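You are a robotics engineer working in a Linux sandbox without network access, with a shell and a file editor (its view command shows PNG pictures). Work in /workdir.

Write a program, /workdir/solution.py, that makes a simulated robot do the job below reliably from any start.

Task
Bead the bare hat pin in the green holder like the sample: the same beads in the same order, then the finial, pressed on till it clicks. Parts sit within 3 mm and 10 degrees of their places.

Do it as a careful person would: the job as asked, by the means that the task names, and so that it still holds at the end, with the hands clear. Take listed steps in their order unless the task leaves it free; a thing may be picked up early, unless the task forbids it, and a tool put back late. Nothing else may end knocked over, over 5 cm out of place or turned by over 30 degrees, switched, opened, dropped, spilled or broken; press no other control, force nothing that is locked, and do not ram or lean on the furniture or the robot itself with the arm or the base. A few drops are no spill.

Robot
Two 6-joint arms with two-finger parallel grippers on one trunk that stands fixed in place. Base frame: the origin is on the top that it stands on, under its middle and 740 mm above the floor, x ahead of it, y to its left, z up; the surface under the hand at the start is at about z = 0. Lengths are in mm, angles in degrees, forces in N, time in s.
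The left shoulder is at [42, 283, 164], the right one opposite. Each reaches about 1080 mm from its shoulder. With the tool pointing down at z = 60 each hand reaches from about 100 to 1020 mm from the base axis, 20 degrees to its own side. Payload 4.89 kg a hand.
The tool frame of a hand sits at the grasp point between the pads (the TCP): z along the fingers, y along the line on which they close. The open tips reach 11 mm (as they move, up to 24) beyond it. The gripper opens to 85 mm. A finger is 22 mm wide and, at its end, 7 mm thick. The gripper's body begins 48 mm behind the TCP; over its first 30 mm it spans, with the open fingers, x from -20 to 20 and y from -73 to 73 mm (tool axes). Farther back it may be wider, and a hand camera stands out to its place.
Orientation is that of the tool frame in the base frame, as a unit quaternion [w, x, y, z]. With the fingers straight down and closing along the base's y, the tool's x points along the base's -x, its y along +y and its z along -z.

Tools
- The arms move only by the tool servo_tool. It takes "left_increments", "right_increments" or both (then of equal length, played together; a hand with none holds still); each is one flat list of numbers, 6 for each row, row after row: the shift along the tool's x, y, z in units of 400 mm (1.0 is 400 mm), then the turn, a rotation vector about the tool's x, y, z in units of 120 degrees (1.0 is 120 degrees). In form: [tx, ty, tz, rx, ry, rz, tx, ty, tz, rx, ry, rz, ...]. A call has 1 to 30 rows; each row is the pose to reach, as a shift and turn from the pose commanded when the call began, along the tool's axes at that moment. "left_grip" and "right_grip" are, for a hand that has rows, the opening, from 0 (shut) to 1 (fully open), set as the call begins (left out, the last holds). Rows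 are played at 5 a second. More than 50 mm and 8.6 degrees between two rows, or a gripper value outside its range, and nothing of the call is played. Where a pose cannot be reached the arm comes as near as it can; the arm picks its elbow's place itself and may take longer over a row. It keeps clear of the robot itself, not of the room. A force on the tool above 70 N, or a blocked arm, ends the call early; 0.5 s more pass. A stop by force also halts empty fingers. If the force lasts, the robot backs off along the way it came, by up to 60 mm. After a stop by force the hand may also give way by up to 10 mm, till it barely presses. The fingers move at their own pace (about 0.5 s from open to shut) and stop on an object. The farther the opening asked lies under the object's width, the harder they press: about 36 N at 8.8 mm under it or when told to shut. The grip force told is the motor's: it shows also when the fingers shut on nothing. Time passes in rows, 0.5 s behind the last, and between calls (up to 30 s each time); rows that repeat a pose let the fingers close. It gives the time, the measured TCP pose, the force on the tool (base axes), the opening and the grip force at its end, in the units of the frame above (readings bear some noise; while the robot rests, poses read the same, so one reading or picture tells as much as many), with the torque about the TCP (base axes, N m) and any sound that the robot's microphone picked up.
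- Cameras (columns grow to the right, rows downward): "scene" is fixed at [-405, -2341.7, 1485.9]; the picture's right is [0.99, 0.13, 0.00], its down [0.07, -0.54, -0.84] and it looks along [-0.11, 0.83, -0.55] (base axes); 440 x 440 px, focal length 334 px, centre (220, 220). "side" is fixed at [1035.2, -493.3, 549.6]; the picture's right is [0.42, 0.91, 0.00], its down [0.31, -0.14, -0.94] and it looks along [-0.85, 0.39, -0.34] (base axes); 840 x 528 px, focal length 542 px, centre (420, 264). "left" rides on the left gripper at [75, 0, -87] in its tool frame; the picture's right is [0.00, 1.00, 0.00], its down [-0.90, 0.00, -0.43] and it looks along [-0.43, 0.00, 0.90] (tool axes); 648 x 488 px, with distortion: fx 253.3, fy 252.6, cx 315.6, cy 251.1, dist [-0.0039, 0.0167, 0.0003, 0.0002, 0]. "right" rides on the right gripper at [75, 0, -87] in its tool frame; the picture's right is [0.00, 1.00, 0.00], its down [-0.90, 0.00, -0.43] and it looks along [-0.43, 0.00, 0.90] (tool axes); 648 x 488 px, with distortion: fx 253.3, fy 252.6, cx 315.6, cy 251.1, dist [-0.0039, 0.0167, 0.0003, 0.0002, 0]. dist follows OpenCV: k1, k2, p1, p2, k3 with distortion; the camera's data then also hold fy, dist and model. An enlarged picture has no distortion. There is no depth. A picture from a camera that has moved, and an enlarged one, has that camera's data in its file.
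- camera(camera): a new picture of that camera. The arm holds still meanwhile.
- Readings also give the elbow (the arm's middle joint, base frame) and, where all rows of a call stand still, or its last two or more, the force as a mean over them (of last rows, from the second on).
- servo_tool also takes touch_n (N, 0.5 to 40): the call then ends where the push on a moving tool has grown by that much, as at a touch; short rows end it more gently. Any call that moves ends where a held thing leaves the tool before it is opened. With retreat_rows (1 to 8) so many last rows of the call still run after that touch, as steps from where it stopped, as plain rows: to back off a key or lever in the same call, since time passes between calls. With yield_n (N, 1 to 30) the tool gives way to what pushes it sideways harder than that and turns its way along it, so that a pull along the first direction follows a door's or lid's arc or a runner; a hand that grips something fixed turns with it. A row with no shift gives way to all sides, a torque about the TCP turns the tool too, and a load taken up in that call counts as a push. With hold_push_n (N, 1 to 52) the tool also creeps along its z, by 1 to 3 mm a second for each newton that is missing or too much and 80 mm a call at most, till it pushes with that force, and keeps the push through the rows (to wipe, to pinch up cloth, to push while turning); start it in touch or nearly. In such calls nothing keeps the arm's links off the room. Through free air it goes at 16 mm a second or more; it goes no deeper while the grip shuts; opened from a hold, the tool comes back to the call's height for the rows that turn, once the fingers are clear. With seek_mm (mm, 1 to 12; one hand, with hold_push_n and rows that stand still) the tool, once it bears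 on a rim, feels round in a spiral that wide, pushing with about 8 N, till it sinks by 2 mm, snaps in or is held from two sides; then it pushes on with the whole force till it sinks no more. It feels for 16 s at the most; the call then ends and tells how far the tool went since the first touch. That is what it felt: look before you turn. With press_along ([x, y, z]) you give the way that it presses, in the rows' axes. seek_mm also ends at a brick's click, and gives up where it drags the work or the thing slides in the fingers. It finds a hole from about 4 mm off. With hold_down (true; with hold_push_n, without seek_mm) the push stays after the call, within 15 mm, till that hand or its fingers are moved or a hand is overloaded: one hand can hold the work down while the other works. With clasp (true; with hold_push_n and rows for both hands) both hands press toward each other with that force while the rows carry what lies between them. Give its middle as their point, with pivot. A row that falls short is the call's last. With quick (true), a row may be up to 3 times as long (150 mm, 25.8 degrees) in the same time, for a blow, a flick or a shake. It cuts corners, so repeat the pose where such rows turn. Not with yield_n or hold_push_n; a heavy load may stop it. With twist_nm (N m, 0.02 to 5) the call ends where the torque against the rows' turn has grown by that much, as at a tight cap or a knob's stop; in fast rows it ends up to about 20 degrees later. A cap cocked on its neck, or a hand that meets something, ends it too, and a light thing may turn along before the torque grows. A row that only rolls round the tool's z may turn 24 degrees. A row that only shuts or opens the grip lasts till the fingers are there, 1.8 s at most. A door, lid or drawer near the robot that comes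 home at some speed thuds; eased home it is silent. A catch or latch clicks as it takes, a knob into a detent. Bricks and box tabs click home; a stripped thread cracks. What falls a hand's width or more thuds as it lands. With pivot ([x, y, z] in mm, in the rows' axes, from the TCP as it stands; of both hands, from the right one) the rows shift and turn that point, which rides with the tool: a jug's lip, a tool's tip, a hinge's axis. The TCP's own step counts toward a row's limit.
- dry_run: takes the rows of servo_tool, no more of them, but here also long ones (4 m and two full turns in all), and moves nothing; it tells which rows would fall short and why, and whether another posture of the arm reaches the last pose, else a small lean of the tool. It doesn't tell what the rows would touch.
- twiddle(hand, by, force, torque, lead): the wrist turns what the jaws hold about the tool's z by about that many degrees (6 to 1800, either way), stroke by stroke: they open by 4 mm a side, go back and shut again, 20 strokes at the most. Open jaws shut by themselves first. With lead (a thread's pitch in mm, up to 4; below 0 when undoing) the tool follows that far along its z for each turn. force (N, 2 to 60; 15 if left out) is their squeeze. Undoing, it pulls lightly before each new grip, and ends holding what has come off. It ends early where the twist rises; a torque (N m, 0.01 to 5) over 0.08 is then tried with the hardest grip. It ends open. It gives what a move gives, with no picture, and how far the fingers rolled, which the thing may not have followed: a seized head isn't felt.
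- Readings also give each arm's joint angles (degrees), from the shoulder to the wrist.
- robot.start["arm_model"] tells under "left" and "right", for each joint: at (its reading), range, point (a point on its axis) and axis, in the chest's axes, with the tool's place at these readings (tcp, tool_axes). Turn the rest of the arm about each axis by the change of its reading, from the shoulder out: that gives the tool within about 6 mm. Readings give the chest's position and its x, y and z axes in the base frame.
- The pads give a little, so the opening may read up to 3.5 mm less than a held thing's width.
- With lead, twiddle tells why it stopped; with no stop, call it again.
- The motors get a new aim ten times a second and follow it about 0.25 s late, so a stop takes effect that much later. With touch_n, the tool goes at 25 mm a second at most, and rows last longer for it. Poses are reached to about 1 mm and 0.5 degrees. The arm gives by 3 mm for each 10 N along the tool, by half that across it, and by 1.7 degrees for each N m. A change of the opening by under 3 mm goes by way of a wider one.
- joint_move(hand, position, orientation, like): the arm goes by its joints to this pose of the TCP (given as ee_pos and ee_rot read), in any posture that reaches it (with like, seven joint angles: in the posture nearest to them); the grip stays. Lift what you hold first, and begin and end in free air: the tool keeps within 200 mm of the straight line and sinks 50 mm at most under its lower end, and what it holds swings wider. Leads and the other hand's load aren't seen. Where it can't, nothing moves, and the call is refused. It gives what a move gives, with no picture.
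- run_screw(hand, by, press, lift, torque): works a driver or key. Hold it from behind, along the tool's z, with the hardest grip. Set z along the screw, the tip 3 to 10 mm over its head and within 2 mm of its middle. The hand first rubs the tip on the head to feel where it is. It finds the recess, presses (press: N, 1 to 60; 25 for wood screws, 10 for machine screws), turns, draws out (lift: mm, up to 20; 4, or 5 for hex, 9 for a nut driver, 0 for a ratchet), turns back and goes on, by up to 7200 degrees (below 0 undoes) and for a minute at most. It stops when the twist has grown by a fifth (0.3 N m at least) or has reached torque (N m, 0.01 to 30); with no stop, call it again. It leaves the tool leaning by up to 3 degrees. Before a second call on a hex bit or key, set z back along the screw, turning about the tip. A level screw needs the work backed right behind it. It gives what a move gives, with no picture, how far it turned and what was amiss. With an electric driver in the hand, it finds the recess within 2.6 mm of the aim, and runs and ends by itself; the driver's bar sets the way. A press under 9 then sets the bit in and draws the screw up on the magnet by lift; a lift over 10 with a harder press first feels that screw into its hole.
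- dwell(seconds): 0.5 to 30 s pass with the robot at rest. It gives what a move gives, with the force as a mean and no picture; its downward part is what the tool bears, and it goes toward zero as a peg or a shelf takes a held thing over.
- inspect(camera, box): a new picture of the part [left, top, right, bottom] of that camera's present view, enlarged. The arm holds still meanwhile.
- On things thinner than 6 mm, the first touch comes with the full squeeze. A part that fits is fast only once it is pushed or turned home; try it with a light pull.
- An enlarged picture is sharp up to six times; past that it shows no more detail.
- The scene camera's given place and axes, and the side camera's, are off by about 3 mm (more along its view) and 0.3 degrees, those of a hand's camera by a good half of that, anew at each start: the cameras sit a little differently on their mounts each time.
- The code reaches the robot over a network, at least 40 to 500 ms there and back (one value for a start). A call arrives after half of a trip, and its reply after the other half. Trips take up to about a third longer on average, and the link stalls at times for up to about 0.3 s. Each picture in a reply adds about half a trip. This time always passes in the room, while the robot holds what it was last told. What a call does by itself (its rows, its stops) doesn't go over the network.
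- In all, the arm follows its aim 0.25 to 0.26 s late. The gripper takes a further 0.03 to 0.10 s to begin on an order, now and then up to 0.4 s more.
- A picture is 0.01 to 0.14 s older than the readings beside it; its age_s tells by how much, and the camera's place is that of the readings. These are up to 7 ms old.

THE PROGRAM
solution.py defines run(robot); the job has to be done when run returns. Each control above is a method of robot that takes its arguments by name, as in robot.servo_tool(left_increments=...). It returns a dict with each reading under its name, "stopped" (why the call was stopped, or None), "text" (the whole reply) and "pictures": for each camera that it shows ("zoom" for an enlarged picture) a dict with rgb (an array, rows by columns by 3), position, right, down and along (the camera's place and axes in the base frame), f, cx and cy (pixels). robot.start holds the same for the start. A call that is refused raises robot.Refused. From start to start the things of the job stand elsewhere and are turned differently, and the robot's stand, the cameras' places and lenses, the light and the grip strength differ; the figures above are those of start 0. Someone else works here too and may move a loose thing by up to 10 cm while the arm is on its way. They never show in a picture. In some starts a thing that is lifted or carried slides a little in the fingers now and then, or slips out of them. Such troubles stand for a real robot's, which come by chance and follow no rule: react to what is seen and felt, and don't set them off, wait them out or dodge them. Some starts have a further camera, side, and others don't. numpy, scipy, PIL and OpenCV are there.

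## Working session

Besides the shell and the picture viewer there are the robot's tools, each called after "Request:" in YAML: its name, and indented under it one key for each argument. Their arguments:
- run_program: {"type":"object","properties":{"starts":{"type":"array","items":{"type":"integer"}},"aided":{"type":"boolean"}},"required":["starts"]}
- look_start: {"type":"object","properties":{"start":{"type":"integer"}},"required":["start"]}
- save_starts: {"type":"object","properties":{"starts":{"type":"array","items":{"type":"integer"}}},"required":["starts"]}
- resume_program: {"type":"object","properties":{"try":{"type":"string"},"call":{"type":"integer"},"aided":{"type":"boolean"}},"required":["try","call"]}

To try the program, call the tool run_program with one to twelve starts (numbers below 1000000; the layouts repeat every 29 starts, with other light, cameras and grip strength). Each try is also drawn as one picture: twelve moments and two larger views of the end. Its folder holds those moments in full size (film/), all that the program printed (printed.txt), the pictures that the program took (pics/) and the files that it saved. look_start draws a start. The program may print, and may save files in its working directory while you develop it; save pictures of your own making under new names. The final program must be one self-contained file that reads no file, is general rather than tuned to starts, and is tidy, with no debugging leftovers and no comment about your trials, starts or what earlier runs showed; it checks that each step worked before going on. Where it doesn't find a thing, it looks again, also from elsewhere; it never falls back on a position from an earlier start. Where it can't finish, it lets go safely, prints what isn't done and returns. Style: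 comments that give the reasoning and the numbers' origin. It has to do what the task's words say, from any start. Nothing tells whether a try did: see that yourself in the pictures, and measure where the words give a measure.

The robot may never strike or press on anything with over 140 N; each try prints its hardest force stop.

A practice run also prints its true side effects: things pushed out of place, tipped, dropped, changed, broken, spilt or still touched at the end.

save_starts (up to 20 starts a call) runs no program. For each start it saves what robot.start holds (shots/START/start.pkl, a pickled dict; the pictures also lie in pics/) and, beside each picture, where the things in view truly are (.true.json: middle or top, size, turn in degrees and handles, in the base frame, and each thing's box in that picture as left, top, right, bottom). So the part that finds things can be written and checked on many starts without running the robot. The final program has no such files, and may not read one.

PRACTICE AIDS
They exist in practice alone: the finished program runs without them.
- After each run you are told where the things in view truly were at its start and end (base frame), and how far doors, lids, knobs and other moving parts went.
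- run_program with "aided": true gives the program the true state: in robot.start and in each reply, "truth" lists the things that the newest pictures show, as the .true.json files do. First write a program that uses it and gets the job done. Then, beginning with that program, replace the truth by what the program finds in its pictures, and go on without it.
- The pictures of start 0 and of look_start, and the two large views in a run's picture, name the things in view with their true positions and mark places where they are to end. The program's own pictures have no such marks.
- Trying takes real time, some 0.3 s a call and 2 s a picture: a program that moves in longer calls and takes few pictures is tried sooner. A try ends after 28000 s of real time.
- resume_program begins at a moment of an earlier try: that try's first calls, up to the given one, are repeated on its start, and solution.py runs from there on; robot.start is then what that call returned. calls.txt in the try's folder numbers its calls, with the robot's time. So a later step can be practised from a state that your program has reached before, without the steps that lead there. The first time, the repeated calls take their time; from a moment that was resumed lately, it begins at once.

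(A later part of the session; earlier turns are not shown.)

```bash
cd /workdir; cat dev/p0_head.py dev/p1_arm.py
```

```text
"""Bead the bare hat pin like the sample, then press the finial on.

Lengths are in mm, angles in degrees, forces in N; places are in the base frame.
"""
import collections
import itertools
import math

import cv2
import numpy as np
from scipy import ndimage
from scipy.optimize import least_squares
from scipy.spatial import ConvexHull
from scipy.spatial.transform import Rotation

UP = np.array([0.0, 0.0, 1.0])
TOOL_DOWN = np.diag([-1.0, 1.0, -1.0])


class Trouble(Exception):
    """A step did not work out; the message says which."""


class Missing(Trouble):
    """A part was not found anywhere, so that trying again is of no use."""


def unit(v):
    v = np.asarray(v, float)
    return v / np.maximum(np.linalg.norm(v, axis=-1, keepdims=True), 1e-12)


def turn(axis, degrees):
    """Rotation matrix (or a stack of them, for an array of angles)."""
    return Rotation.from_rotvec(np.radians(degrees)[..., None] * unit(axis)).as_matrix()


def angle(a, b):
    return np.degrees(np.arccos(np.clip(np.sum(unit(a) * unit(b), -1), -1, 1)))


def turn_between(Ra, Rb):
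    return np.degrees(Rotation.from_matrix(Ra.T @ Rb).as_rotvec())


def heading(azimuth, tilt=90.0):
    """Unit vector that leans from the vertical by tilt toward the azimuth."""
    a, t = np.broadcast_arrays(np.radians(azimuth), np.radians(tilt))
    return np.stack([np.sin(t) * np.cos(a), np.sin(t) * np.sin(a), np.cos(t)], -1)


def upright_to(axis):
    """The least rotation that takes the vertical to this axis."""
    side = np.cross(UP, axis)
    return turn(side if np.linalg.norm(side) > 1e-6 else [1, 0, 0], angle(UP, axis))


def tool_axes(yaw, lean=0.0):
    """Fingers down, then leaned toward the yaw; a positive lean puts the camera underneath."""
    return turn(UP, yaw) @ turn([0, -1, 0], lean) @ TOOL_DOWN


def weigh_in(doubt, rows, miss, spreads):
    """One Kalman step. For an estimate with this covariance, found to miss by so much along the
    rows (give or take the spreads): its correction, and the covariance that remains."""
    gain = doubt @ rows.T @ np.linalg.inv(rows @ doubt @ rows.T + np.diag(np.square(spreads)))
    return gain @ miss, doubt - gain @ rows @ doubt


def moved_pose(centre, R, x):
    """A pose shifted by x[:3] (mm) and turned by x[3:6] (degrees), along the base's axes."""
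    return centre + x[:3], Rotation.from_rotvec(np.radians(x[3:6])).as_matrix() @ R

# ---------------------------------------------------------------------------------------------
# The robot's shape and the room it moves in
# ---------------------------------------------------------------------------------------------

def fingertip(opening):
    """How far the tips reach past the TCP: they swing on 57 mm links, 11 mm open, 24 mm shut."""
    return 24.3 - 57.15 + math.sqrt(57.15 ** 2 - (opening / 2 - 5) ** 2)


def hand_balls(opening):
    """Balls (x, y, z, radius) in the tool frame that cover the hand, as measured in pictures
    of it. The fingers are true to size; the rest has about 5 mm of margin."""
    tip, y = fingertip(opening), opening / 2
    half = [(x, y + dy, tip - 0.2, 0.2) for x in (-10.8, 0, 10.8) for dy in (0.2, 6.8)]
    half += [(x, y + 3.5, tip - d, 3.5) for x in (-7.5, -2.5, 2.5, 7.5) for d in (3.5, 9, 16, 24)]
    half += [(x, y + 8.5, tip - d, 6) for x in (-4.5, 4.5) for d in (13, 22, 32)]
    half += [(x, y + dy, tip - 46, 13) for x in (-5, 5) for dy in (10, 21)]
    half += [(x, (y + 22 + 58) / 2, (tip - 46 - 72) / 2, 15) for x in (-6, 6)]
    half += [(0, 58, -74, 20), (0, 55, -92, 20), (0, 30, -72, 25), (0, 10, -72, 25), (0, 22, -95, 27)]
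    half += [(-41, 10, z, 18) for z in (-95, -115)]                      # box opposite the camera
    half += [(85, 7, -101, 23), (58, 0, -113, 15)]                       # camera and its bracket
    half = np.array(half, float)
    wrist = [(0, 0, z, 48) for z in (-135, -165, -195, -230, -260, -285)]
    return np.vstack([half, half * [1, -1, 1, 1], wrist])


class Box:
    """An upright box, turned by yaw."""

    def __init__(self, centre, yaw, size):
        self.centre, self.yaw, self.R = np.asarray(centre, float), yaw, turn(UP, yaw)
        self.half = np.asarray(size, float) / 2
        reach = np.abs(self.R) @ self.half
        self.low, self.high = self.centre - reach, self.centre + reach

    def distance(self, points):
        d = np.abs((points - self.centre) @ self.R) - self.half
        return np.linalg.norm(np.maximum(d, 0), axis=-1) + np.minimum(d.max(-1), 0)


class Rod:
    """All points within a radius of a line piece (a ball, if its ends are the same)."""

    def __init__(self, a, b, radius):
        self.a, self.along, self.radius = np.asarray(a, float), np.subtract(b, a), radius
        self.low, self.high = np.minimum(a, b) - radius, np.maximum(a, b) + radius

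    def distance(self, points):
        d = points - self.a
        t = np.clip(d @ self.along / max(self.along @ self.along, 1e-9), 0, 1)
        return np.linalg.norm(d - t[..., None] * self.along, axis=-1) - self.radius


class Drum:
    """An upright cylinder that stands on the table."""

    def __init__(self, xy, radius, height):
        self.xy, self.radius, self.height = np.asarray(xy[:2], float), radius, height
        self.low, self.high = np.r_[self.xy - radius, 0], np.r_[self.xy + radius, height]

    def distance(self, points):
        d = np.stack([np.linalg.norm(points[..., :2] - self.xy, axis=-1) - self.radius,
                      points[..., 2] - self.height], -1)
        return np.linalg.norm(np.maximum(d, 0), axis=-1) + np.minimum(d.max(-1), 0)


# The robot's own mast between the arms: foot, block, bracket and pole, measured in pictures.
MAST = [Drum((0, 0), 53, 42), Box((3, 0, 65), 0, (100, 72, 50)), Box((-18, 0, 100), 0, (198, 58, 22)),
        Rod((-11, 0, 110), (-130, 0, 800), 24), Rod((-130, 0, 800), (-100, 0, 1100), 60)]


def clearance(centres, radii, solids, cap=40.0):
    """Least gap (up to cap) between each set of balls [set, ball, xyz] and the solids."""
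    radii = np.broadcast_to(radii, centres.shape[:2]).ravel()
    points = centres.reshape(-1, 3)
    gap = np.full(len(points), cap)
    x, y, z = np.ascontiguousarray(points.T)
    pad = radii + cap
    for solid in solids:
        near = np.flatnonzero(z < solid.high[2] + pad)
        for k, v in ((1, y), (0, x)):
            near = near[(v[near] > solid.low[k] - pad[near]) & (v[near] < solid.high[k] + pad[near])]
        gap[near] = np.minimum(gap[near], solid.distance(points[near]) - radii[near])
    return gap.reshape(centres.shape[:2]).min(1)


def in_sight(eyes, point, solids, margin=10.0):
    """Whether each eye sees all that lies within the margin of a point."""
    ways = np.reshape(eyes, (-1, 3)) - point
    steps = np.minimum(np.arange(14, 400, 8.0), np.linalg.norm(ways, axis=1, keepdims=True))
    return clearance(point + steps[..., None] * unit(ways)[:, None], 0, solids, margin + 1) > margin


class Chain:
    """Closed-form kinematics of one arm, elbow up. The left arm is the right one mirrored."""

    def __init__(self, start, side):
        model = start['arm_model'][side]
        point, axis, tcp = (np.array(model[k]) for k in ('point', 'axis', 'tcp'))
        self.flip = np.array([1.0, -1.0 if side == 'left' else 1.0, 1.0])
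        self.base = (point[0] + start['chest position']) * self.flip
        self.upper = np.linalg.norm(np.cross(point[3] - point[1], axis[1]))
        self.fore = np.linalg.norm(np.cross(point[4] - point[3], axis[1]))
        self.offset = abs((point[5] - point[0]) @ axis[1])
        self.wrist = abs((point[6] - point[5]) @ axis[5])
        self.hand = abs((tcp - point[5]) @ axis[6])
        # The third joint of the model is a dummy. Stay 6 degrees inside the ranges, and 20 from
        # the wrist's singular postures at 0 and 180.
        self.limits = np.delete(np.array(model['range']), 2, 0) + [6, -6]
        self.limits[4] = (20, 160)

    def _frames(self, q):
        t, a, b, c, d, e = np.radians(q).T[..., None]
        out = np.hstack([np.cos(t), np.sin(t), 0 * t])
        across = np.cross(UP, out)
        elbow = self.base + self.upper * (np.sin(a) * out + np.cos(a) * UP)
        wrist = elbow + self.fore * (np.sin(a + b) * out + np.cos(a + b) * UP)
        n = np.cos(c - a - b) * out + np.sin(c - a - b) * UP
        z = np.cos(d) * across + np.sin(d) * np.cross(across, n)
        x = -np.cos(e) * n - np.sin(e) * np.cross(z, n)
        p = wrist + self.offset * across + self.wrist * n + self.hand * z
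        return p, np.stack([x, np.cross(z, x), z], -1), across, elbow, wrist, n

    def forward(self, q):
        p, R = self._frames(np.atleast_2d(q))[:2]
        return p * self.flip, R * np.outer(self.flip, self.flip)

    def inverse(self, p, R):
        """Joint angles for each pose, NaN where it is out of reach."""
        R = np.reshape(R, (-1, 3, 3)) * np.outer(self.flip, self.flip)
        x, z = R[..., 0], R[..., 2]
        w = np.reshape(p, (-1, 3)) * self.flip - self.hand * z - self.base
        with np.errstate(invalid='ignore', divide='ignore'):
            t = np.arctan2(w[:, 1], w[:, 0]) - np.arcsin(self.offset / np.hypot(w[:, 0], w[:, 1]))
            out = np.stack([np.cos(t), np.sin(t), 0 * t], -1)
            across = np.cross(UP, out)
            n = unit(np.cross(z, across))
            w = w - self.wrist * n
            r, h = (w * out).sum(1), w[:, 2]
            b = np.arccos((r * r + h * h - self.upper ** 2 - self.fore ** 2) / (2 * self.upper * self.fore))
            a = np.arctan2(r, h) - np.arctan2(self.fore * np.sin(b), self.upper + self.fore * np.cos(b))
            c = a + b + np.arctan2(n[:, 2], (n * out).sum(1))
            d = np.arccos(np.clip((z * across).sum(1), -1, 1))
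            e = np.arctan2(-(np.cross(z, n) * x).sum(1), -(n * x).sum(1))
            q = np.degrees(np.stack([t, a, b, c, d, e], -1))
            q[~((q >= self.limits[:, 0]) & (q <= self.limits[:, 1])).all(1)] = np.nan
        return q

    def links(self, q):
        """(from, to, radius) of the shoulder, upper arm, elbow, forearm and two wrist housings."""
        _, _, across, elbow, wrist, n = self._frames(np.atleast_2d(q))
        base, side = self.base + 0 * elbow, self.offset * across
        pieces = [(base, base + 1.15 * side, 68), (base + side, elbow + side, 56),
                  (elbow, elbow + 1.15 * side, 66), (elbow, wrist, 48),
                  (wrist - 0.15 * side, wrist + side, 48),
                  (wrist + side - 20 * n, wrist + side + self.wrist * n, 48)]
        return [(a * self.flip, b * self.flip, radius) for a, b, radius in pieces]


# ---------------------------------------------------------------------------------------------
# Pictures
# ---------------------------------------------------------------------------------------------

# The hand camera in the tool frame, from the robot's data: its place, and right, down, along.
CAMERA_AT = np.array([75.0, 0.0, -87.0])
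CAMERA_AXES = turn([0, -1, 0], 25.47) @ turn(UP, 90.0)


class View:
    """A picture and the pinhole camera that took it. Pixel centres are at whole numbers."""

    def __init__(self, position, axes, f, cx, cy, rgb=None):
        self.position, self.axes, self.f, self.rgb = position, axes, f, rgb
        self.middle, self.blobs = np.array([cx, cy], float), None

    def project(self, points):
        d = (points - self.position) @ self.axes
        return self.middle + self.f * d[..., :2] / np.maximum(d[..., 2:], 1e-3)

    def scale(self, point):
        """Pixels per mm at that point."""
        return self.f / ((point - self.position) @ self.axes[:, 2])

    def ray(self, pixels):
        d = (np.asarray(pixels, float) - self.middle) / self.f
        return unit(np.concatenate([d, np.ones_like(d[..., :1])], -1) @ self.axes.T)

    def at_height(self, pixels, z):
        d = self.ray(pixels)
        return self.position + d * (z - self.position[2]) / d[..., 2:]

    def inside(self, pixels, border=0):
        h, w = self.rgb.shape[:2]
        return ((pixels >= border) & (pixels <= (w - 1 - border, h - 1 - border))).all(-1)

    def remounted(self, x):
        """With the camera shifted by x[:3] (mm) and turned by x[3:] (degrees) in its own axes."""
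        axes = self.axes @ Rotation.from_rotvec(np.radians(x[3:6])).as_matrix() if len(x) > 3 else self.axes
        return View(self.position + self.axes @ x[:3], axes, self.f, *self.middle, self.rgb)


# ---------------------------------------------------------------------------------------------
# One arm: its readings, its moves and its camera
# ---------------------------------------------------------------------------------------------

class Arm:
    ROW_MM, ROW_DEGREES, ROWS = 40.0, 8.0, 28    # under a call's 50 mm, 8.6 degrees and 30 rows
    SCATTER = np.array([0.7] * 3 + [0.2] * 3)    # of where a move ends, in mm and degrees

    def __init__(self, robot, side):
        self.robot, self.side = robot, side
        self.chain = Chain(robot.start, side)
        self.foot = Drum(self.chain.base * self.chain.flip, 80, 110)
        self.lens = robot.start['pictures'][side]
        self.mount = np.zeros(6)      # how the camera sits, against the robot's data: see View.remounted
        self.tip = None               # where this arm's readings put the pin's tip
        self.clicked = False
        self.read(robot.start)
        self.reset_aim()

    def read(self, reply):
        side = self.side
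        w, x, y, z = reply[side + '_ee_rot']
        self.p, self.R = np.array(reply[side + '_ee_pos']), Rotation.from_quat([x, y, z, w]).as_matrix()
        self.q = np.delete(reply[side + '_joint angles'], 2)
        self.width, self.force = reply[side + '_grip_width'], np.array(reply[side + '_force'])
        self.clicked |= any(word in str(reply.get('heard')) for word in ('snap', 'click'))
        return reply

    def reset_aim(self):
        """Rows count from the commanded pose, which is not told: keep an estimate of it."""
        self.aim, self.doubt = (self.p, self.R), np.diag(self.SCATTER ** 2)

    def follow_aim(self, p, R):
        """The arm comes to rest a little off its aim, anew at each move, so chasing one reading
        would do harm: average them. An error in the aim's turn grows with the way gone."""
        carried = np.eye(6)
        carried[:3, 3:] = np.radians(np.cross(np.eye(3), p - self.aim[0])).T
        doubt = carried @ self.doubt @ carried.T + np.diag(0.03 * self.SCATTER) ** 2
        step, self.doubt = weigh_in(doubt, np.eye(6), np.r_[self.p - p, R @ turn_between(R, self.R)], self.SCATTER)
        self.aim = moved_pose(p, R, step)

    def solids(self, q):
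        """This arm in a posture, for the other one to keep clear of."""
        (p,), (R,) = self.chain.forward(q)
        z = R[:, 2]
        return ([Rod(a[0], b[0], radius) for a, b, radius in self.chain.links(q)]
                + [self.foot, Rod(p - 280 * z, p - 50 * z, 60), Rod(p - 80 * z, p - 75 * z, 110)])

    def gaps(self, q, opening, solids, load=None, pose=None):
        """Least gap to the table, the solids and the arm's own trunk at each posture; below 0
        where they meet or the posture is NaN. load is a held ball (x, y, z, radius)."""
        q = np.atleast_2d(q)
        gap = np.full(len(q), -99.0)
        good = ~np.isnan(q).any(1)
        if not good.any():
            return gap
        p, R = self.chain.forward(q[good]) if pose is None else (pose[0][good], pose[1][good])
        balls = hand_balls(opening) if load is None else np.vstack([hand_balls(opening), load])
        hand = p[:, None] + balls[:, :3] @ R.transpose(0, 2, 1)
        links = self.chain.links(q[good])
        steps = [np.linspace(0, 1, n)[:, None] for n in (3, 9, 3, 10, 4, 4)]
        limbs = [a[:, None] + t * (b - a)[:, None] for (a, b, _), t in zip(links, steps)]
        centres = np.concatenate([hand] + limbs[1:], 1)
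        radii = np.concatenate([balls[:, 3]] + [[r] * len(t) for (_, _, r), t in zip(links[1:], steps[1:])])
        least = np.minimum(clearance(centres, radii, solids), (centres[..., 2] - radii).min(1))
        # The hand and the wrist against the arm's own foot, shoulder and upper arm.
        far = np.concatenate([hand[:, ::3], hand[:, -6:]] + limbs[4:], 1)
        far_radii = np.r_[balls[::3, 3], balls[-6:, 3], radii[-8:]]
        least = np.minimum(least, clearance(far, far_radii, [self.foot]))
        for a, b, radius in links[:2]:
            d, along = far - a[:, None], (b - a)[:, None]
            t = np.clip((d * along).sum(-1) / (along * along).sum(-1), 0, 1)
            least = np.minimum(least, (np.linalg.norm(d - t[..., None] * along, axis=-1) - far_radii).min(1) - radius)
        gap[good] = least
        return gap

    def pose_gaps(self, p, R, opening, solids, load=None):
        p, R = np.reshape(p, (-1, 3)), np.reshape(R, (-1, 3, 3))
        R = np.broadcast_to(R, (len(p), 3, 3))
        return self.gaps(self.chain.inverse(p, R), opening, solids, load, (p, R))

    def rows(self, poses):
        p0, R0 = self.aim
        rows = [np.r_[R0.T @ (p - p0) / 400, turn_between(R0, R) / 120] for p, R in poses]
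        return {self.side + '_increments': np.concatenate(rows).tolist()}

    def play(self, poses, **options):
        """Follow these poses. Returns why the arm did not get to the last one, or None."""
        for first in range(0, len(poses), self.ROWS):
            part = poses[first:first + self.ROWS]
            p, R = part[-1]
            reply = self.read(self.robot.servo_tool(**self.rows(part), **options))
            note('      play', self.side, len(part), 'miss', self.p - p, R @ turn_between(R, self.R), 'force', self.force, reply['stopped'] or '', 'SHORT' if 'short' in reply['text'] else '', reply.get('heard') or '')  #DBG
            if reply['stopped'] or np.linalg.norm(self.p - p) > 12 or np.linalg.norm(turn_between(R, self.R)) > 3:
                self.reset_aim()
                return reply['stopped'] or 'it fell short'
            if np.linalg.norm(self.force) < 2 and np.linalg.norm(p - self.aim[0]) > 0:
                self.follow_aim(p, R)
            else:       # under a load the arm gives, and without a move the reading tells nothing new
                self.aim = (p, R)
        return None

    def line(self, p, R=None, step=ROW_MM):
        p0, R0 = self.aim
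        spin = np.zeros(3) if R is None else turn_between(R0, R)
        n = max(1, math.ceil(np.linalg.norm(p - p0) / step), math.ceil(np.linalg.norm(spin) / self.ROW_DEGREES))
        return [(p0 + (p - p0) * k / n, R0 @ Rotation.from_rotvec(np.radians(spin) * k / n).as_matrix())
                for k in range(1, n + 1)]

    def move(self, p, R=None, step=ROW_MM, **options):
        """Straight to a pose; the rows that repeat it let the arm come to rest."""
        poses = self.line(p, R, step)
        return self.play(poses + poses[-1:] * 2, **options)

    def feel(self, p, force, step=4.0):
        """Straight toward a place till the push grows by this force. True if it got there."""
        (p0, R0), doubt = self.aim, self.doubt
        stopped = self.move(p, step=step, touch_n=force)
        if stopped and 'line' in stopped:       # the robot's aim stays on the line after a touch
            self.aim, self.doubt = (p0 + unit(p - p0) * (unit(p - p0) @ (self.p - p0)), R0), doubt
        return not stopped

    def grip(self, opening):
        self.play([self.aim] * 4, **{self.side + '_grip': min(opening / 85.0, 1.0)})

    def bears(self):
        """The weight on the tool. One reading is off by 0.5 N, the mean of ten by 0.16."""
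        return -np.mean([self.robot.dwell(seconds=0.5)[self.side + '_force'][2] for _ in range(10)])

    def reaches(self, poses):
        """Whether the robot, which keeps its own distance from itself, would follow these poses."""
        return 'short' not in self.robot.dry_run(**self.rows(poses))['text']

    def sweep(self, postures, fine=1.0):
        """Postures along straight joint moves through the given ones, a row apart at most."""
        out = []
        for a, b in zip(postures, postures[1:]):
            p, R = self.chain.forward(np.linspace(a, b, 13))
            step = np.linalg.norm(np.diff(p, axis=0), axis=1).max() * 12
            spin = Rotation.from_matrix(R[:-1].transpose(0, 2, 1) @ R[1:]).magnitude().max() * 12
            n = math.ceil(max(step / self.ROW_MM, np.degrees(spin) / self.ROW_DEGREES, 0.5) * fine)
            out.append(np.linspace(a, b, n + 1)[1:])
        return np.vstack(out)

    def route(self, goal, solids, load=None):
        """Postures from here to the goal posture that keep clear, or None: straight if that is
        free, else lifted at both ends, else by way of a third posture high up."""
        ends = np.array([self.q, goal])
        p, R = self.chain.forward(ends)
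        opening = self.width
        at_ends = self.gaps(ends, opening, solids, load)

        def free(postures):
            if np.isnan(postures).any():
                return False
            q = self.sweep(postures, 3.0)
            # 18 mm of room on the way, as the arm cuts corners; less only close to the ends.
            off = np.linalg.norm(self.chain.forward(q)[0][:, None] - p, axis=-1)
            need = np.minimum((np.minimum(at_ends, 18) - 1.5 + 0.2 * off).min(1), 18)
            return (self.gaps(q, opening, solids, load) >= need).all()

        def raised(k, z, back):
            start = p[k] - back * R[k][:, 2]
            rise = [start + UP * h for h in np.linspace(0, max(z - start[2], 0), 4)]
            return self.chain.inverse(rise, np.tile(R[k], (4, 1, 1)))

        if free(ends):
            return ends
        for back, z in itertools.product((0, 50), (130, 240, 310, 400)):
            way = np.vstack([ends[:1], raised(0, z, back), raised(1, z, back)[::-1], ends[1:]])
            if free(way):
                return way
        outs = []
        for k in (0, 1):
            lifts = (raised(k, z, back) for z in (400, 310, 240, 130) for back in (0, 50))
            outs.append(next((np.vstack([ends[k], way]) for way in lifts if free(np.vstack([ends[k], way]))),
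                             ends[k:k + 1]))
        middle = (outs[0][-1] + outs[1][-1]) / 2
        for swing, shoulder, elbow in itertools.product((0, -25, -50, 25), (0, 20, -20), (80, 55)):
            via = [middle[0] + swing, shoulder, elbow, shoulder + elbow, 90, middle[5]]
            way = np.vstack([outs[0], via, outs[1][::-1]])
            if free(way):
                return way
        return None

    def travel(self, p, R, solids, load=None):
        """Go to a pose by a free way. False if there is none."""
        goal = self.chain.inverse(p, R)[0]
        way = None if np.isnan(goal).any() else self.route(goal, solids, load)
        if way is None:
            return False
        poses = []
        for a, b in zip(way, way[1:]):
            if np.abs(a - b).max() > 0.01:
                poses += list(zip(*self.chain.forward(self.sweep([a, b]))))
        stopped = self.play([self.aim] + poses + [(p, R)] * 3)
        if stopped:
            raise Trouble(f'the {self.side} arm did not reach its pose ({stopped})')
        return True

    def camera_at(self, p, R):
        return View(p + R @ CAMERA_AT, R @ CAMERA_AXES, *(self.lens[k] for k in ('f', 'cx', 'cy'))).remounted(self.mount)

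    def enlarge(self, box):
        """An enlarged picture (it has no distortion), with the camera's mount error taken out."""
        picture = self.robot.inspect(camera=self.side, box=[int(round(v)) for v in box])['pictures']['zoom']
        axes = Rotation.from_matrix(np.stack([picture[k] for k in ('right', 'down', 'along')], 1)).as_matrix()
        # The picture's own data tell the tool's pose at that moment, and to more places.
        self.R = axes @ CAMERA_AXES.T
        self.p = picture['position'] - self.R @ CAMERA_AT
        view = View(np.array(picture['position']), axes, picture['f'], picture['cx'] - 0.5, picture['cy'] - 0.5,
                    np.asarray(picture['rgb'], np.uint8))
        keep(self, view)  #DBG
        return view.remounted(self.mount)

    def look(self, point, radius):
        """An enlarged picture of what lies within the radius of a point."""
        camera = self.camera_at(self.p, self.R)
        size = np.array(self.lens['rgb'].shape[1::-1], float)
        half = size / 2 * np.clip(2 * radius * camera.scale(point) / size[1], 1 / 6, 0.98)   # sharp up to 6 times
        middle = np.clip(camera.project(point), half, size - half)
        return self.enlarge(np.r_[middle - half, middle + half])
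```

```bash
cd /workdir; cat dev/p2_vision.py dev/p3_parts.py
```

```text
# ---------------------------------------------------------------------------------------------
# Shapes, and fitting their edges to pictures
# ---------------------------------------------------------------------------------------------

class Shape:
    """Short pieces of the edges of convex solids, each with the normals of its two faces.
    A piece shows as outline where one face looks at the camera, as a crease where both do."""

    def __init__(self, pieces):
        table = np.array(pieces, float)
        self.point, self.along, self.face_a, self.face_b = (table[:, k:k + 3] for k in (0, 3, 6, 9))
        self.crease, self.rim = table[:, 12] > 0, table[:, 12] > 1

    def seen(self, centre, R, view, creases=True):
        """Indices, pixels, unit normals in the picture and lengths (mm) of the pieces in sight."""
        sight = (view.position - centre) @ R - self.point
        a, b = (sight * self.face_a).sum(1), (sight * self.face_b).sum(1)
        grazing = 0.12 * np.linalg.norm(sight[0])     # faces seen at under 7 degrees show no edge
        k = np.flatnonzero((a * b < 0) | (creases & self.crease & (a > grazing) & (b > grazing)))
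        pixels = view.project(centre + self.point[k] @ R.T)
        along = view.project(centre + (self.point[k] + self.along[k]) @ R.T) - pixels
        return k, pixels, unit(along[:, ::-1] * [1, -1]), np.linalg.norm(along, axis=1) / view.scale(centre)


def solid_edges(rings, step):
    """Edge pieces of the convex solid spanned by rings of corners [ring, corner, xyz]."""
    rings = np.asarray(rings, float)
    ahead = np.roll(rings, -1, 1)
    faces = unit(np.cross(ahead[1:] - rings[:-1], rings[1:] - ahead[:-1]))
    cap = np.broadcast_to(UP, (1,) + rings.shape[1:])
    bands = np.concatenate([-cap, faces, cap])
    pieces = []
    for group in ((rings, ahead, bands[:-1], bands[1:]), (rings[:-1], rings[1:], faces, np.roll(faces, 1, 1))):
        for a, b, face_a, face_b in zip(*(g.reshape(-1, 3) for g in group)):
            n = math.ceil(np.linalg.norm(b - a) / step)
            crease = face_a @ face_b < math.cos(math.radians(25))
            pieces += [[*(a + (b - a) * (k + 0.5) / n), *((b - a) / n), *face_a, *face_b, crease] for k in range(n)]
    return pieces


def turned_edges(profile, sides=24, step=1.5, phase=0.0):
    """A solid of revolution, or a regular prism, from its (radius, height) profile."""
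    corners = heading(phase + np.arange(sides) * 360.0 / sides)
    return solid_edges([r * corners + z * UP for r, z in profile], step)


def box_edges(size, centre, step):
    corners = np.array([(-1, -1, 0), (1, -1, 0), (1, 1, 0), (-1, 1, 0)]) * size / 2 + centre
    return solid_edges([corners - size[2] / 2 * UP, corners + size[2] / 2 * UP], step)


def rim_edges(radius, z):
    """The rim of a hole in the end face at this height."""
    out, face = heading(np.arange(16) * 22.5), np.sign(z) * UP
    return [[*(radius * o + z * UP), *(np.cross(UP, o) * radius * math.pi / 8), *face, *face, 2] for o in out]


def aimed(view, point, radius, scale):
    """The part of a picture about a point, as if taken straight at it with scale pixels per mm."""
    along = unit(point - view.position)
    right = unit(np.cross(view.axes[:, 1], along))
    half = round(radius * scale)
    patch = View(view.position, np.stack([right, np.cross(along, right), along], 1),
                 scale * np.linalg.norm(point - view.position), half, half)
    grid = np.stack(np.meshgrid(*[np.arange(2 * half + 1)] * 2), -1)
    source = view.project(view.position + patch.ray(grid)).astype(np.float32)
    shrink = view.scale(point) / scale
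    rgb = view.rgb.astype(np.float32)
    if shrink > 1.2:
        rgb = cv2.GaussianBlur(rgb, (0, 0), 0.4 * shrink)
    patch.rgb = cv2.remap(rgb, source, None, cv2.INTER_CUBIC, borderMode=cv2.BORDER_REPLICATE).clip(0, 255)
    return patch


def sample_at(image, pixels):
    flat = np.ascontiguousarray(pixels, np.float32).reshape(len(pixels), -1, 2)
    values = cv2.remap(image, flat, None, cv2.INTER_LINEAR, borderMode=cv2.BORDER_REPLICATE)
    return values.reshape(pixels.shape[:-1] + image.shape[2:])


def strength(slope, brightness):
    """0 to 1 for an edge of so many grey levels per pixel: one half at a slope of 2.5 % of the
    brightness. It saturates, so that the finial's faint outline counts beside its highlights."""
    square = (slope / (0.025 * (brightness + 25))) ** 2
    return square / (1 + square)


def edge_maps(rgb, bins=12):
    """Edge strength for each of the directions that an edge's normal may have."""
    image = cv2.GaussianBlur(rgb.astype(np.float32), (0, 0), 0.9)
    gx, gy = (cv2.Sobel(image, cv2.CV_32F, k, 1 - k, scale=1 / 8) for k in (1, 0))
    xx, xy, yy = (cv2.GaussianBlur((a * b).mean(2), (0, 0), 0.8) for a, b in ((gx, gx), (gx, gy), (gy, gy)))
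    brightness = image.mean(2)
    maps = []
    for t in np.arange(bins) * math.pi / bins:
        across = xx * math.cos(t) ** 2 + 2 * xy * math.cos(t) * math.sin(t) + yy * math.sin(t) ** 2
        slope = np.sqrt(np.maximum(across, 0)) - np.sqrt(np.maximum(xx + yy - across, 0))
        maps.append(strength(np.maximum(slope, 0), brightness))
    return np.array(maps, np.float32)


def blurred(maps, pixels):
    """Edge maps that forgive a little in place and in direction."""
    maps = np.array([cv2.GaussianBlur(layer, (0, 0), pixels) for layer in maps])
    return 0.8 * maps + 0.1 * (np.roll(maps, 1, 0) + np.roll(maps, -1, 0))


def normal_bin(normals, bins=12):
    return np.round(np.arctan2(normals[..., 1], normals[..., 0]) * bins / math.pi).astype(int) % bins


def find_edges(view, pixels, normals, reach):
    """Along each normal, the offset (pixels) of the likeliest edge within reach, and its strength."""
    n = math.ceil(2 * reach) + 2
    steps = np.arange(-n - 2, n + 3) / 2
    beside = normals[:, ::-1] * [1, -1]
    line = pixels[:, None] + steps[:, None] * normals[:, None]
    image = view.rgb.astype(np.float32, copy=False)
    profile = sum(sample_at(image, line + s * beside[:, None]) for s in (-1.5, -0.5, 0.5, 1.5)) / 4
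    slope = np.sqrt((ndimage.gaussian_filter1d(profile, 1.4, 1, order=1, mode='nearest') ** 2).mean(2)) * 2
    before, here, after = slope[:, 1:-3], slope[:, 2:-2], slope[:, 3:-1]
    power = strength(here, profile[:, 2:-2].mean(2)) * ((here >= before) & (here > after))
    best = (power * (1 + here / (here.max(1, keepdims=True) + 1e-6))
            * np.exp(-0.5 * (steps[2:-2] / (0.6 * reach)) ** 2)).argmax(1)
    a, b, c, power = (v[np.arange(len(best)), best] for v in (before, here, after, power))
    offset = steps[2:-2][best] + 0.25 * np.clip((a - c) / np.minimum(a - 2 * b + c, -1e-6), -1, 1)
    return offset, power * view.inside(pixels, 3)


def refine(scene, spread, reaches):
    """Move a model onto the edges in the pictures, searching less far (mm) at each round.
    scene(x) lists (shape, centre, R, view); x starts at 0, give or take its spread."""
    spread = np.asarray(spread, float)
    x = np.zeros(len(spread))
    for reach in reaches:
        now = scene(x)
        nudged = [scene(x + d) for d in np.diag(spread * 1e-3)]
        rows, misses, weights = [], [], []
        for i, (shape, centre, R, view) in enumerate(now):
            k, pixels, normals, lengths = shape.seen(centre, R, view)
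            scale = view.scale(centre)
            offset, power = find_edges(view, pixels, normals, max(reach * scale, 1.0))
            moved = [v.project(c + s.point[k] @ M.T) for s, c, M, v in (other[i] for other in nudged)]
            rows.append(((np.array(moved) - pixels) * normals).sum(-1).T * 1e3 / scale)
            misses.append(offset / scale)
            weights.append(power * lengths * np.where(shape.rim[k], 3.0, 1.0))
        J, miss, weight = np.vstack(rows), np.concatenate(misses), np.concatenate(weights)
        step = np.zeros(len(x))
        for width in (1.0, 0.5, 0.35, 0.35):     # stray edges lose their say, round by round
            w = weight / (1 + ((miss - J @ step) / (width * reach)) ** 2) ** 2 / (0.3 + reach) ** 2
            step = np.linalg.solve((J.T * w) @ J + np.eye(len(x)), (J.T * w) @ miss - x / spread)
        x = x + step * spread
    return x


def edge_support(shape, centre, R, view, reach):
    """For each piece in sight: its index, its length and how well an edge bears it out (0 to 1)."""
    k, pixels, normals, lengths = shape.seen(centre, R, view)
    reach = max(reach * view.scale(centre), 1.0)
    offset, power = find_edges(view, pixels, normals, reach)
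    return k, lengths, power * np.exp(-0.5 * (offset / reach) ** 2)


def shift_window(view, guess, radius, span, scale, weigh):
    """A patch about a thing of this radius, at scale pixels per mm, and its weighed edge maps so
    arranged that [bin, row, column] gives all shifts about a pixel, out to span mm."""
    half = math.ceil(scale * span) + 1
    patch = aimed(view, guess, radius + span + 3, scale)
    maps = np.pad(weigh(blurred(edge_maps(patch.rgb), 0.8)), ((0, 0), (half, half), (half, half)), 'edge')
    return patch, np.lib.stride_tricks.sliding_window_view(maps, (2 * half + 1,) * 2, (1, 2))


def shift_search(radius, guess, views, span, scale, weigh):
    """The offsets of all places within span of a guess and, for each view, its shift window and
    the shift that each place makes in it."""
    steps = np.arange(-span, span + 0.1, 1.7 / scale)
    offsets = np.stack(np.meshgrid(steps, steps, steps), -1).reshape(-1, 3)
    offsets = offsets[np.linalg.norm(offsets, axis=1) <= span]
    windows = []
    for view in views:
        patch, shifts = shift_window(view, guess, radius, span, scale, weigh)
        column, row = np.round(patch.project(guess + offsets) - patch.middle + shifts.shape[-1] // 2).astype(int).T
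        windows.append((patch, shifts, row, column))
    return offsets, windows


def shift_sums(shifts, pixels, normals, weights):
    """The weighted sum of the edge maps under a model's pieces, for each shift of the model."""
    column, row = np.round(pixels).astype(int).T
    return np.einsum('i,ijk', weights.astype(np.float32), shifts[normal_bin(normals), row, column])


# ---------------------------------------------------------------------------------------------
# The parts, and their poses in pictures
# ---------------------------------------------------------------------------------------------

def tinted(rgb, hues, saturations, values=(0.08, 1)):
    """1 where a pixel's hue (degrees), saturation and value lie within these ranges, else 0."""
    flat = np.asarray(rgb, np.float32).reshape(1, -1, 3) / 255
    h, s, v = np.moveaxis(cv2.cvtColor(flat, cv2.COLOR_RGB2HSV).reshape(np.shape(rgb)), -1, 0)
    return (((h - hues[0]) % 360 <= hues[1] - hues[0]) & (s >= saturations[0]) & (s <= saturations[1])
            & (v >= values[0]) & (v <= values[1])).astype(np.float32)


class Kind:
    """A kind of part: its colour and its (radius, height) profile, with the hole along z.
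    On a part with flats, x is the normal of one of them."""

    def __init__(self, name, colour, profile, flats=0):
        self.name, self.colour, self.flats = name, colour, flats
        self.bead = profile[0][1] == 0           # a bead's ends are alike: only its upper half is given
        if self.bead:
            profile = [(r, -z) for r, z in profile[:0:-1]] + profile[1 if flats else 0:]
        self.profile = np.array(profile, float)
        r, z = self.profile.T
        sides = flats or 24
        self.height, self.radius = np.ptp(z), np.hypot(r, z).max()
        self.width = 2 * r.max() * (math.cos(math.pi / flats) if flats else 1)
        self.waist = 0.0 if self.bead else z[r.argmax()]
        self.corners = np.vstack([a * heading((np.arange(sides) + 0.5) * 360 / sides) + b * UP for a, b in profile])
        self.planes = np.unique(ConvexHull(self.corners).equations.round(3), axis=0)
        rims = rim_edges(2.2, z[0]) + rim_edges(2.2, z[-1]) if self.bead else rim_edges(1.8, z[0])
        self.shape = Shape(turned_edges(profile, sides, 1.5 if flats else 2.5, 180 / sides) + rims)
        self.rough_attitudes = self.attitudes(45.0)

    def attitudes(self, step):
        """The ways that it can lie, about step degrees apart, upright first."""
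        axes = [UP] + [heading(azimuth, tilt) for tilt in np.arange(step, 91 if self.bead else 121, step)
                       for azimuth in np.arange(0, 359, step / math.sin(math.radians(tilt)))]
        period = 360 / self.flats if self.flats else 1.0
        spins = np.linspace(0, period, math.ceil(period / min(step, 22.5)), endpoint=False)
        return np.concatenate([upright_to(axis) @ turn(UP, spins) for axis in axes])


# Profiles were fitted to close pictures of the parts. The colour ranges leave about 8 degrees of
# hue for a camera's cast; the bench's wood has the hue of gold and orange, but is paler. The
# finial is a mirror and takes on the colour of whatever it stands on.
ANY_HUE = (0, 360)
WHEEL = [(9.0, 0), (9.0, 3.55), (7.3, 5)]
BARREL = [(8.45, 0), (8.2, 3.5), (7.35, 7), (5.85, 10)]
ROUND = [(10.05, 0), (9.7, 2.8), (8.65, 5.3), (6.85, 7.4), (4.85, 9)]
CUBE = [(11.3, 0), (11.3, 6.9), (10.0, 8)]
FACETED = [(11.0, 0), (11.0, 4), (6.75, 7)]
BEADS = [Kind('gold wheel bead', ((22, 56), (0.66, 1)), WHEEL, 12),
         Kind('teal barrel bead', ((160, 195), (0.52, 1)), BARREL),
         Kind('white round bead', (ANY_HUE, (0, 0.3), (0.3, 1)), ROUND),
         Kind('pink cube bead', ((308, 348), (0.35, 0.9)), CUBE, 4),
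         Kind('purple faceted bead', ((250, 292), (0.45, 1)), FACETED, 6),
         Kind('red round bead', ((349, 368), (0.68, 1)), ROUND),
         Kind('orange barrel bead', ((15, 42), (0.68, 1), (0.45, 1)), BARREL),
         Kind('blue cube bead', ((208, 236), (0.55, 1)), CUBE, 4)]
FINIAL = Kind('finial', (ANY_HUE, (0, 0.72), (0, 1)),
              [(6, -13), (8.3, -10.2), (8.5, -5), (8.0, 0), (5.9, 5), (3.35, 9.5), (1.1, 13)])


class Part:
    """A part at a pose. Till it has been measured from close by, it counts as a ball."""

    def __init__(self, kind, centre, R, measured=False):
        self.kind, self.centre, self.R, self.measured, self.score = kind, centre, R, measured, 1.0
        self.low, self.high = centre - kind.radius - 1, centre + kind.radius + 1

    def repeats(self, other):
        return other.kind is self.kind and np.linalg.norm(other.centre - self.centre) < 11

    def distance(self, points):
        ball = np.linalg.norm(points - self.centre, axis=-1) - self.kind.radius
        if not self.measured:
            return ball - 1
        planes = self.kind.planes
        return np.maximum(ball, ((points - self.centre) @ self.R @ planes[:, :3].T + planes[:, 3]).max(-1))

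    def edge_shares(self, view, reach):
        """How much of its edges the picture bears out (0 to 1), how much of its hole's rim (0 if
        that is hidden or seen edge on), and the length of edge (mm) that speaks for the pose."""
        k, lengths, support = edge_support(self.kind.shape, self.centre, self.R, view, reach)
        rim = self.kind.shape.rim[k]
        return (lengths @ support / lengths.sum(), support[rim].mean() if lengths[rim].sum() > 10 else 0.0,
                (lengths * (1 + rim)) @ (support - 0.25))

    def colour_share(self, view):
        """How much of its middle has the colour of its kind."""
        return colour_share(self.kind, view, self.centre, 5.0)


def colour_share(kind, view, point, radius):
    across = upright_to(unit(view.position - point))
    spots = np.vstack([radius * r * heading(np.arange(0, 360, 20)) for r in (0.4, 0.7, 1.0)]) @ across.T
    return tinted(sample_at(view.rgb, view.project(point + spots)), *kind.colour).mean()


def try_poses(kind, guess, attitudes, views, span):
    """Each attitude at its best place within span of the guess, best first. Each piece of edge
    pays 0.25 to begin with, so that a pose gains nothing by merely having more edges."""
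    offsets, windows = shift_search(kind.radius, guess, views, span, 2.5, lambda maps: maps - 0.25)
    tried = []
    for R in attitudes:
        scores = -0.05 * np.linalg.norm(offsets, axis=1)     # of equals, the nearest
        for patch, shifts, row, column in windows:
            k, pixels, normals, lengths = kind.shape.seen(guess, R, patch)
            scores = scores + shift_sums(shifts, pixels, normals, lengths * (1 + kind.shape.rim[k]))[row, column]
        scores[guess[2] + offsets[:, 2] + (kind.corners @ R[2]).min() < -2.5] = -999     # sunk in the table
        tried.append((scores.max(), Part(kind, guess + offsets[scores.argmax()], R)))
    return [part for _, part in sorted(tried, key=lambda t: -t[0])]


def locate(kind, guess, views, span=8.0):
    """The part within span of the guess that fits close pictures from several sides best, with
    its shares of edges, rim and colour. The best upright pose and the best others are refined."""
    tried = try_poses(kind, guess, kind.attitudes(15.0), views, span)
    starts = [next(part for part in tried if part.R[2, 2] > 0.999)]
    for part in tried:
        if len(starts) < 5 and all(angle(part.R[:, 2], other.R[:, 2]) > 20 for other in starts):
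            starts.append(part)
    patches, fits = [aimed(view, guess, kind.radius + span + 4, 6.0) for view in views], []
    for start in starts:
        def seen_by(x):     # from one posture to the next, the camera's told place is good to 0.3 mm
            return [patch.remounted(np.r_[shift, 0]) for patch, shift in zip(patches, x[6:].reshape(-1, 2))]

        x = refine(lambda x: [(kind.shape, *moved_pose(start.centre, start.R, x), patch) for patch in seen_by(x)],
                   [2, 2, 2, 10, 10, 10] + [0.3, 0.3] * len(views), (1.3, 1.0, 0.7, 0.5, 0.35))
        part = Part(kind, *moved_pose(start.centre, start.R, x), measured=True)
        edges, rims, lengths = np.transpose([part.edge_shares(patch, 0.3) for patch in seen_by(x)])
        fits.append((lengths.sum(), part, edges.mean(), rims.max()))
    _, part, edges, rim = max(fits, key=lambda fit: fit[0])
    return part, edges, rim, np.mean([part.colour_share(patch) for patch in patches])


def in_fingers(expected, closing, view):
    """The held part as one picture shows it, and its share of edges. It can have slid between
    the pads and rolled about the line on which they close; its size tells how far off it is."""
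    kind = expected.kind
    spins = np.arange(0, 30, 10.0) if kind.flats > 6 else np.zeros(1)      # the pads square up bigger flats
    attitudes = np.concatenate([turn(closing, roll) @ expected.R @ turn(UP, spins)
                                for roll in (0, -10, 10, -20, 20, -30, 30, -45, 45, -60, 60)])
    patch, fits = aimed(view, expected.centre, kind.radius + 13, 10.0), []
    axes = np.stack([np.cross(closing, expected.R[:, 2]), closing, expected.R[:, 2]], 1)
    for start in [expected] + try_poses(kind, expected.centre, attitudes, [view], 9.0)[:2]:
        def pose(x):
            return moved_pose(start.centre, start.R, np.r_[axes @ x[:3], axes @ x[3:]])

        x = refine(lambda x: [(kind.shape, *pose(x), patch)], (3, 1, 3, 2, 10, 8), (1.3, 1.0, 0.7, 0.5, 0.3, 0.2))
        part = Part(kind, *pose(x), measured=True)
        edges, _, length = part.edge_shares(patch, 0.2)
        fits.append((length, part, edges))
    return max(fits, key=lambda fit: fit[0])[1:]


def bead_on_pin(view, base):
    """The kind of bead that rests on this point of an upright pin, or None."""
    toward, scores = unit((view.position - base) * [1, 1, 0]), []
    for kind in BEADS:
        centre = base + kind.height / 2 * UP
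        flank = [centre + 0.47 * kind.width * toward + z * kind.height * UP for z in (-0.15, 0.15)]
        colour = np.mean([colour_share(kind, view, point, 2.5) for point in flank])
        edges = 0.0
        if colour > 0.3 and base[2] + kind.height < FINIAL_SEAT + 2:
            spins = turn(UP, np.arange(0, 360 / (kind.flats or 360), 7.5))
            edges = try_poses(kind, centre, spins, [view], 2.5)[0].edge_shares(view, 0.6)[0]
        scores.append(colour * edges)
    note('   on pin', base[2], np.round(scores, 2))  #DBG
    return BEADS[np.argmax(scores)] if max(scores) > 0.2 else None


def finial_at(view, centre):
    """Whether the finial stands upright within 2 mm of this place."""
    share = try_poses(FINIAL, centre, [np.eye(3)], [view], 2.0)[0].edge_shares(view, 0.6)[0]
    note('   finial on pin', round(share, 2))  #DBG
    return share > 0.45


# Heights on a pin in its stand, measured in pictures: the stopper's top, on which the beads
# rest, the tip, and the lower end of a finial that has snapped on.
STOPPER, TIP, FINIAL_SEAT = 89.5, 187.0, 179.0
# The last 7 mm of the 3 mm pin. Its cone ends in a flat 1.2 mm wide.
PIN_END = Shape([piece for piece in turned_edges([(1.48, -7), (1.48, -2.3), (0.6, 0)], 16, 0.8) if piece[2] > -6.99])


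def find_tip(view, guess, span):
    """Where a picture shows the pin's tip (at the guess's distance), and its share of edges."""
    patch, shifts = shift_window(view, guess, 6.0, span, 6.0, np.sqrt)
    _, pixels, normals, lengths = PIN_END.seen(guess, np.eye(3), patch)
    # The shaft's sides fit anywhere along it. The flat end catches the light, and so settles that.
    grey = np.log(patch.rgb.mean(2) + 20)
    glint = (cv2.GaussianBlur(grey, (0, 0), 2.2) - cv2.GaussianBlur(grey, (0, 0), 6.0)).clip(-0.15, 0.15)
    rim = (len(glint) - shifts.shape[-1]) // 2
    scores = np.float32(shift_sums(shifts, pixels, normals, lengths / lengths.sum()) + glint[rim:-rim, rim:-rim])
    peaks = np.argwhere(scores == cv2.dilate(scores, np.ones((7, 7))))
    fits = []
    for row, column in sorted(peaks, key=lambda peak: -scores[tuple(peak)])[:12]:     # lettering scores too
        start = view.position + patch.ray((column + rim, row + rim)) * np.linalg.norm(guess - view.position)
        close = aimed(view, start, 10, 10.0)
        across = close.axes[:, :2]
        x = refine(lambda x: [(PIN_END, start + across @ x, np.eye(3), close)], (1, 1), (0.4, 0.3, 0.2))
        tip = start + across @ x
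        _, lengths, support = edge_support(PIN_END, tip, np.eye(3), close, 0.25)
        share = lengths @ support / lengths.sum()
        fits.append((share + sample_at(glint, patch.project(tip)[None])[0], tip, share))
    return max(fits, key=lambda fit: fit[0])[1:]


def fit_sights(sights, tip):
    """The camera's mount error and the tip's shift that explain (view, pixel) sightings of the
    tip, and how many of those agree within 0.6 mm. The ones that fit worst are left out."""
    spread = np.array([2, 2, 2, 0.2, 0.2, 0.2, 4, 4, 1.0])

    def misses(x, some):
        return np.array([(view.remounted(x[:6]).project(tip + x[6:]) - pixel) / view.scale(tip)
                         for view, pixel in some]).reshape(-1, 2)

    def fit(some):
        return least_squares(lambda x: np.r_[misses(x, some).ravel() / 0.25, x / spread], np.zeros(9)), some

    best, sights = fit(sights)
    while sights and np.linalg.norm(misses(best.x, sights), axis=1).max() > 0.6:
        best, sights = min((fit(sights[:k] + sights[k + 1:]) for k in range(len(sights))), key=lambda f: f[0].cost)
    note('calibrated', best.x, np.linalg.norm(misses(best.x, sights), axis=1))  #DBG
    return best.x, len(sights)
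```

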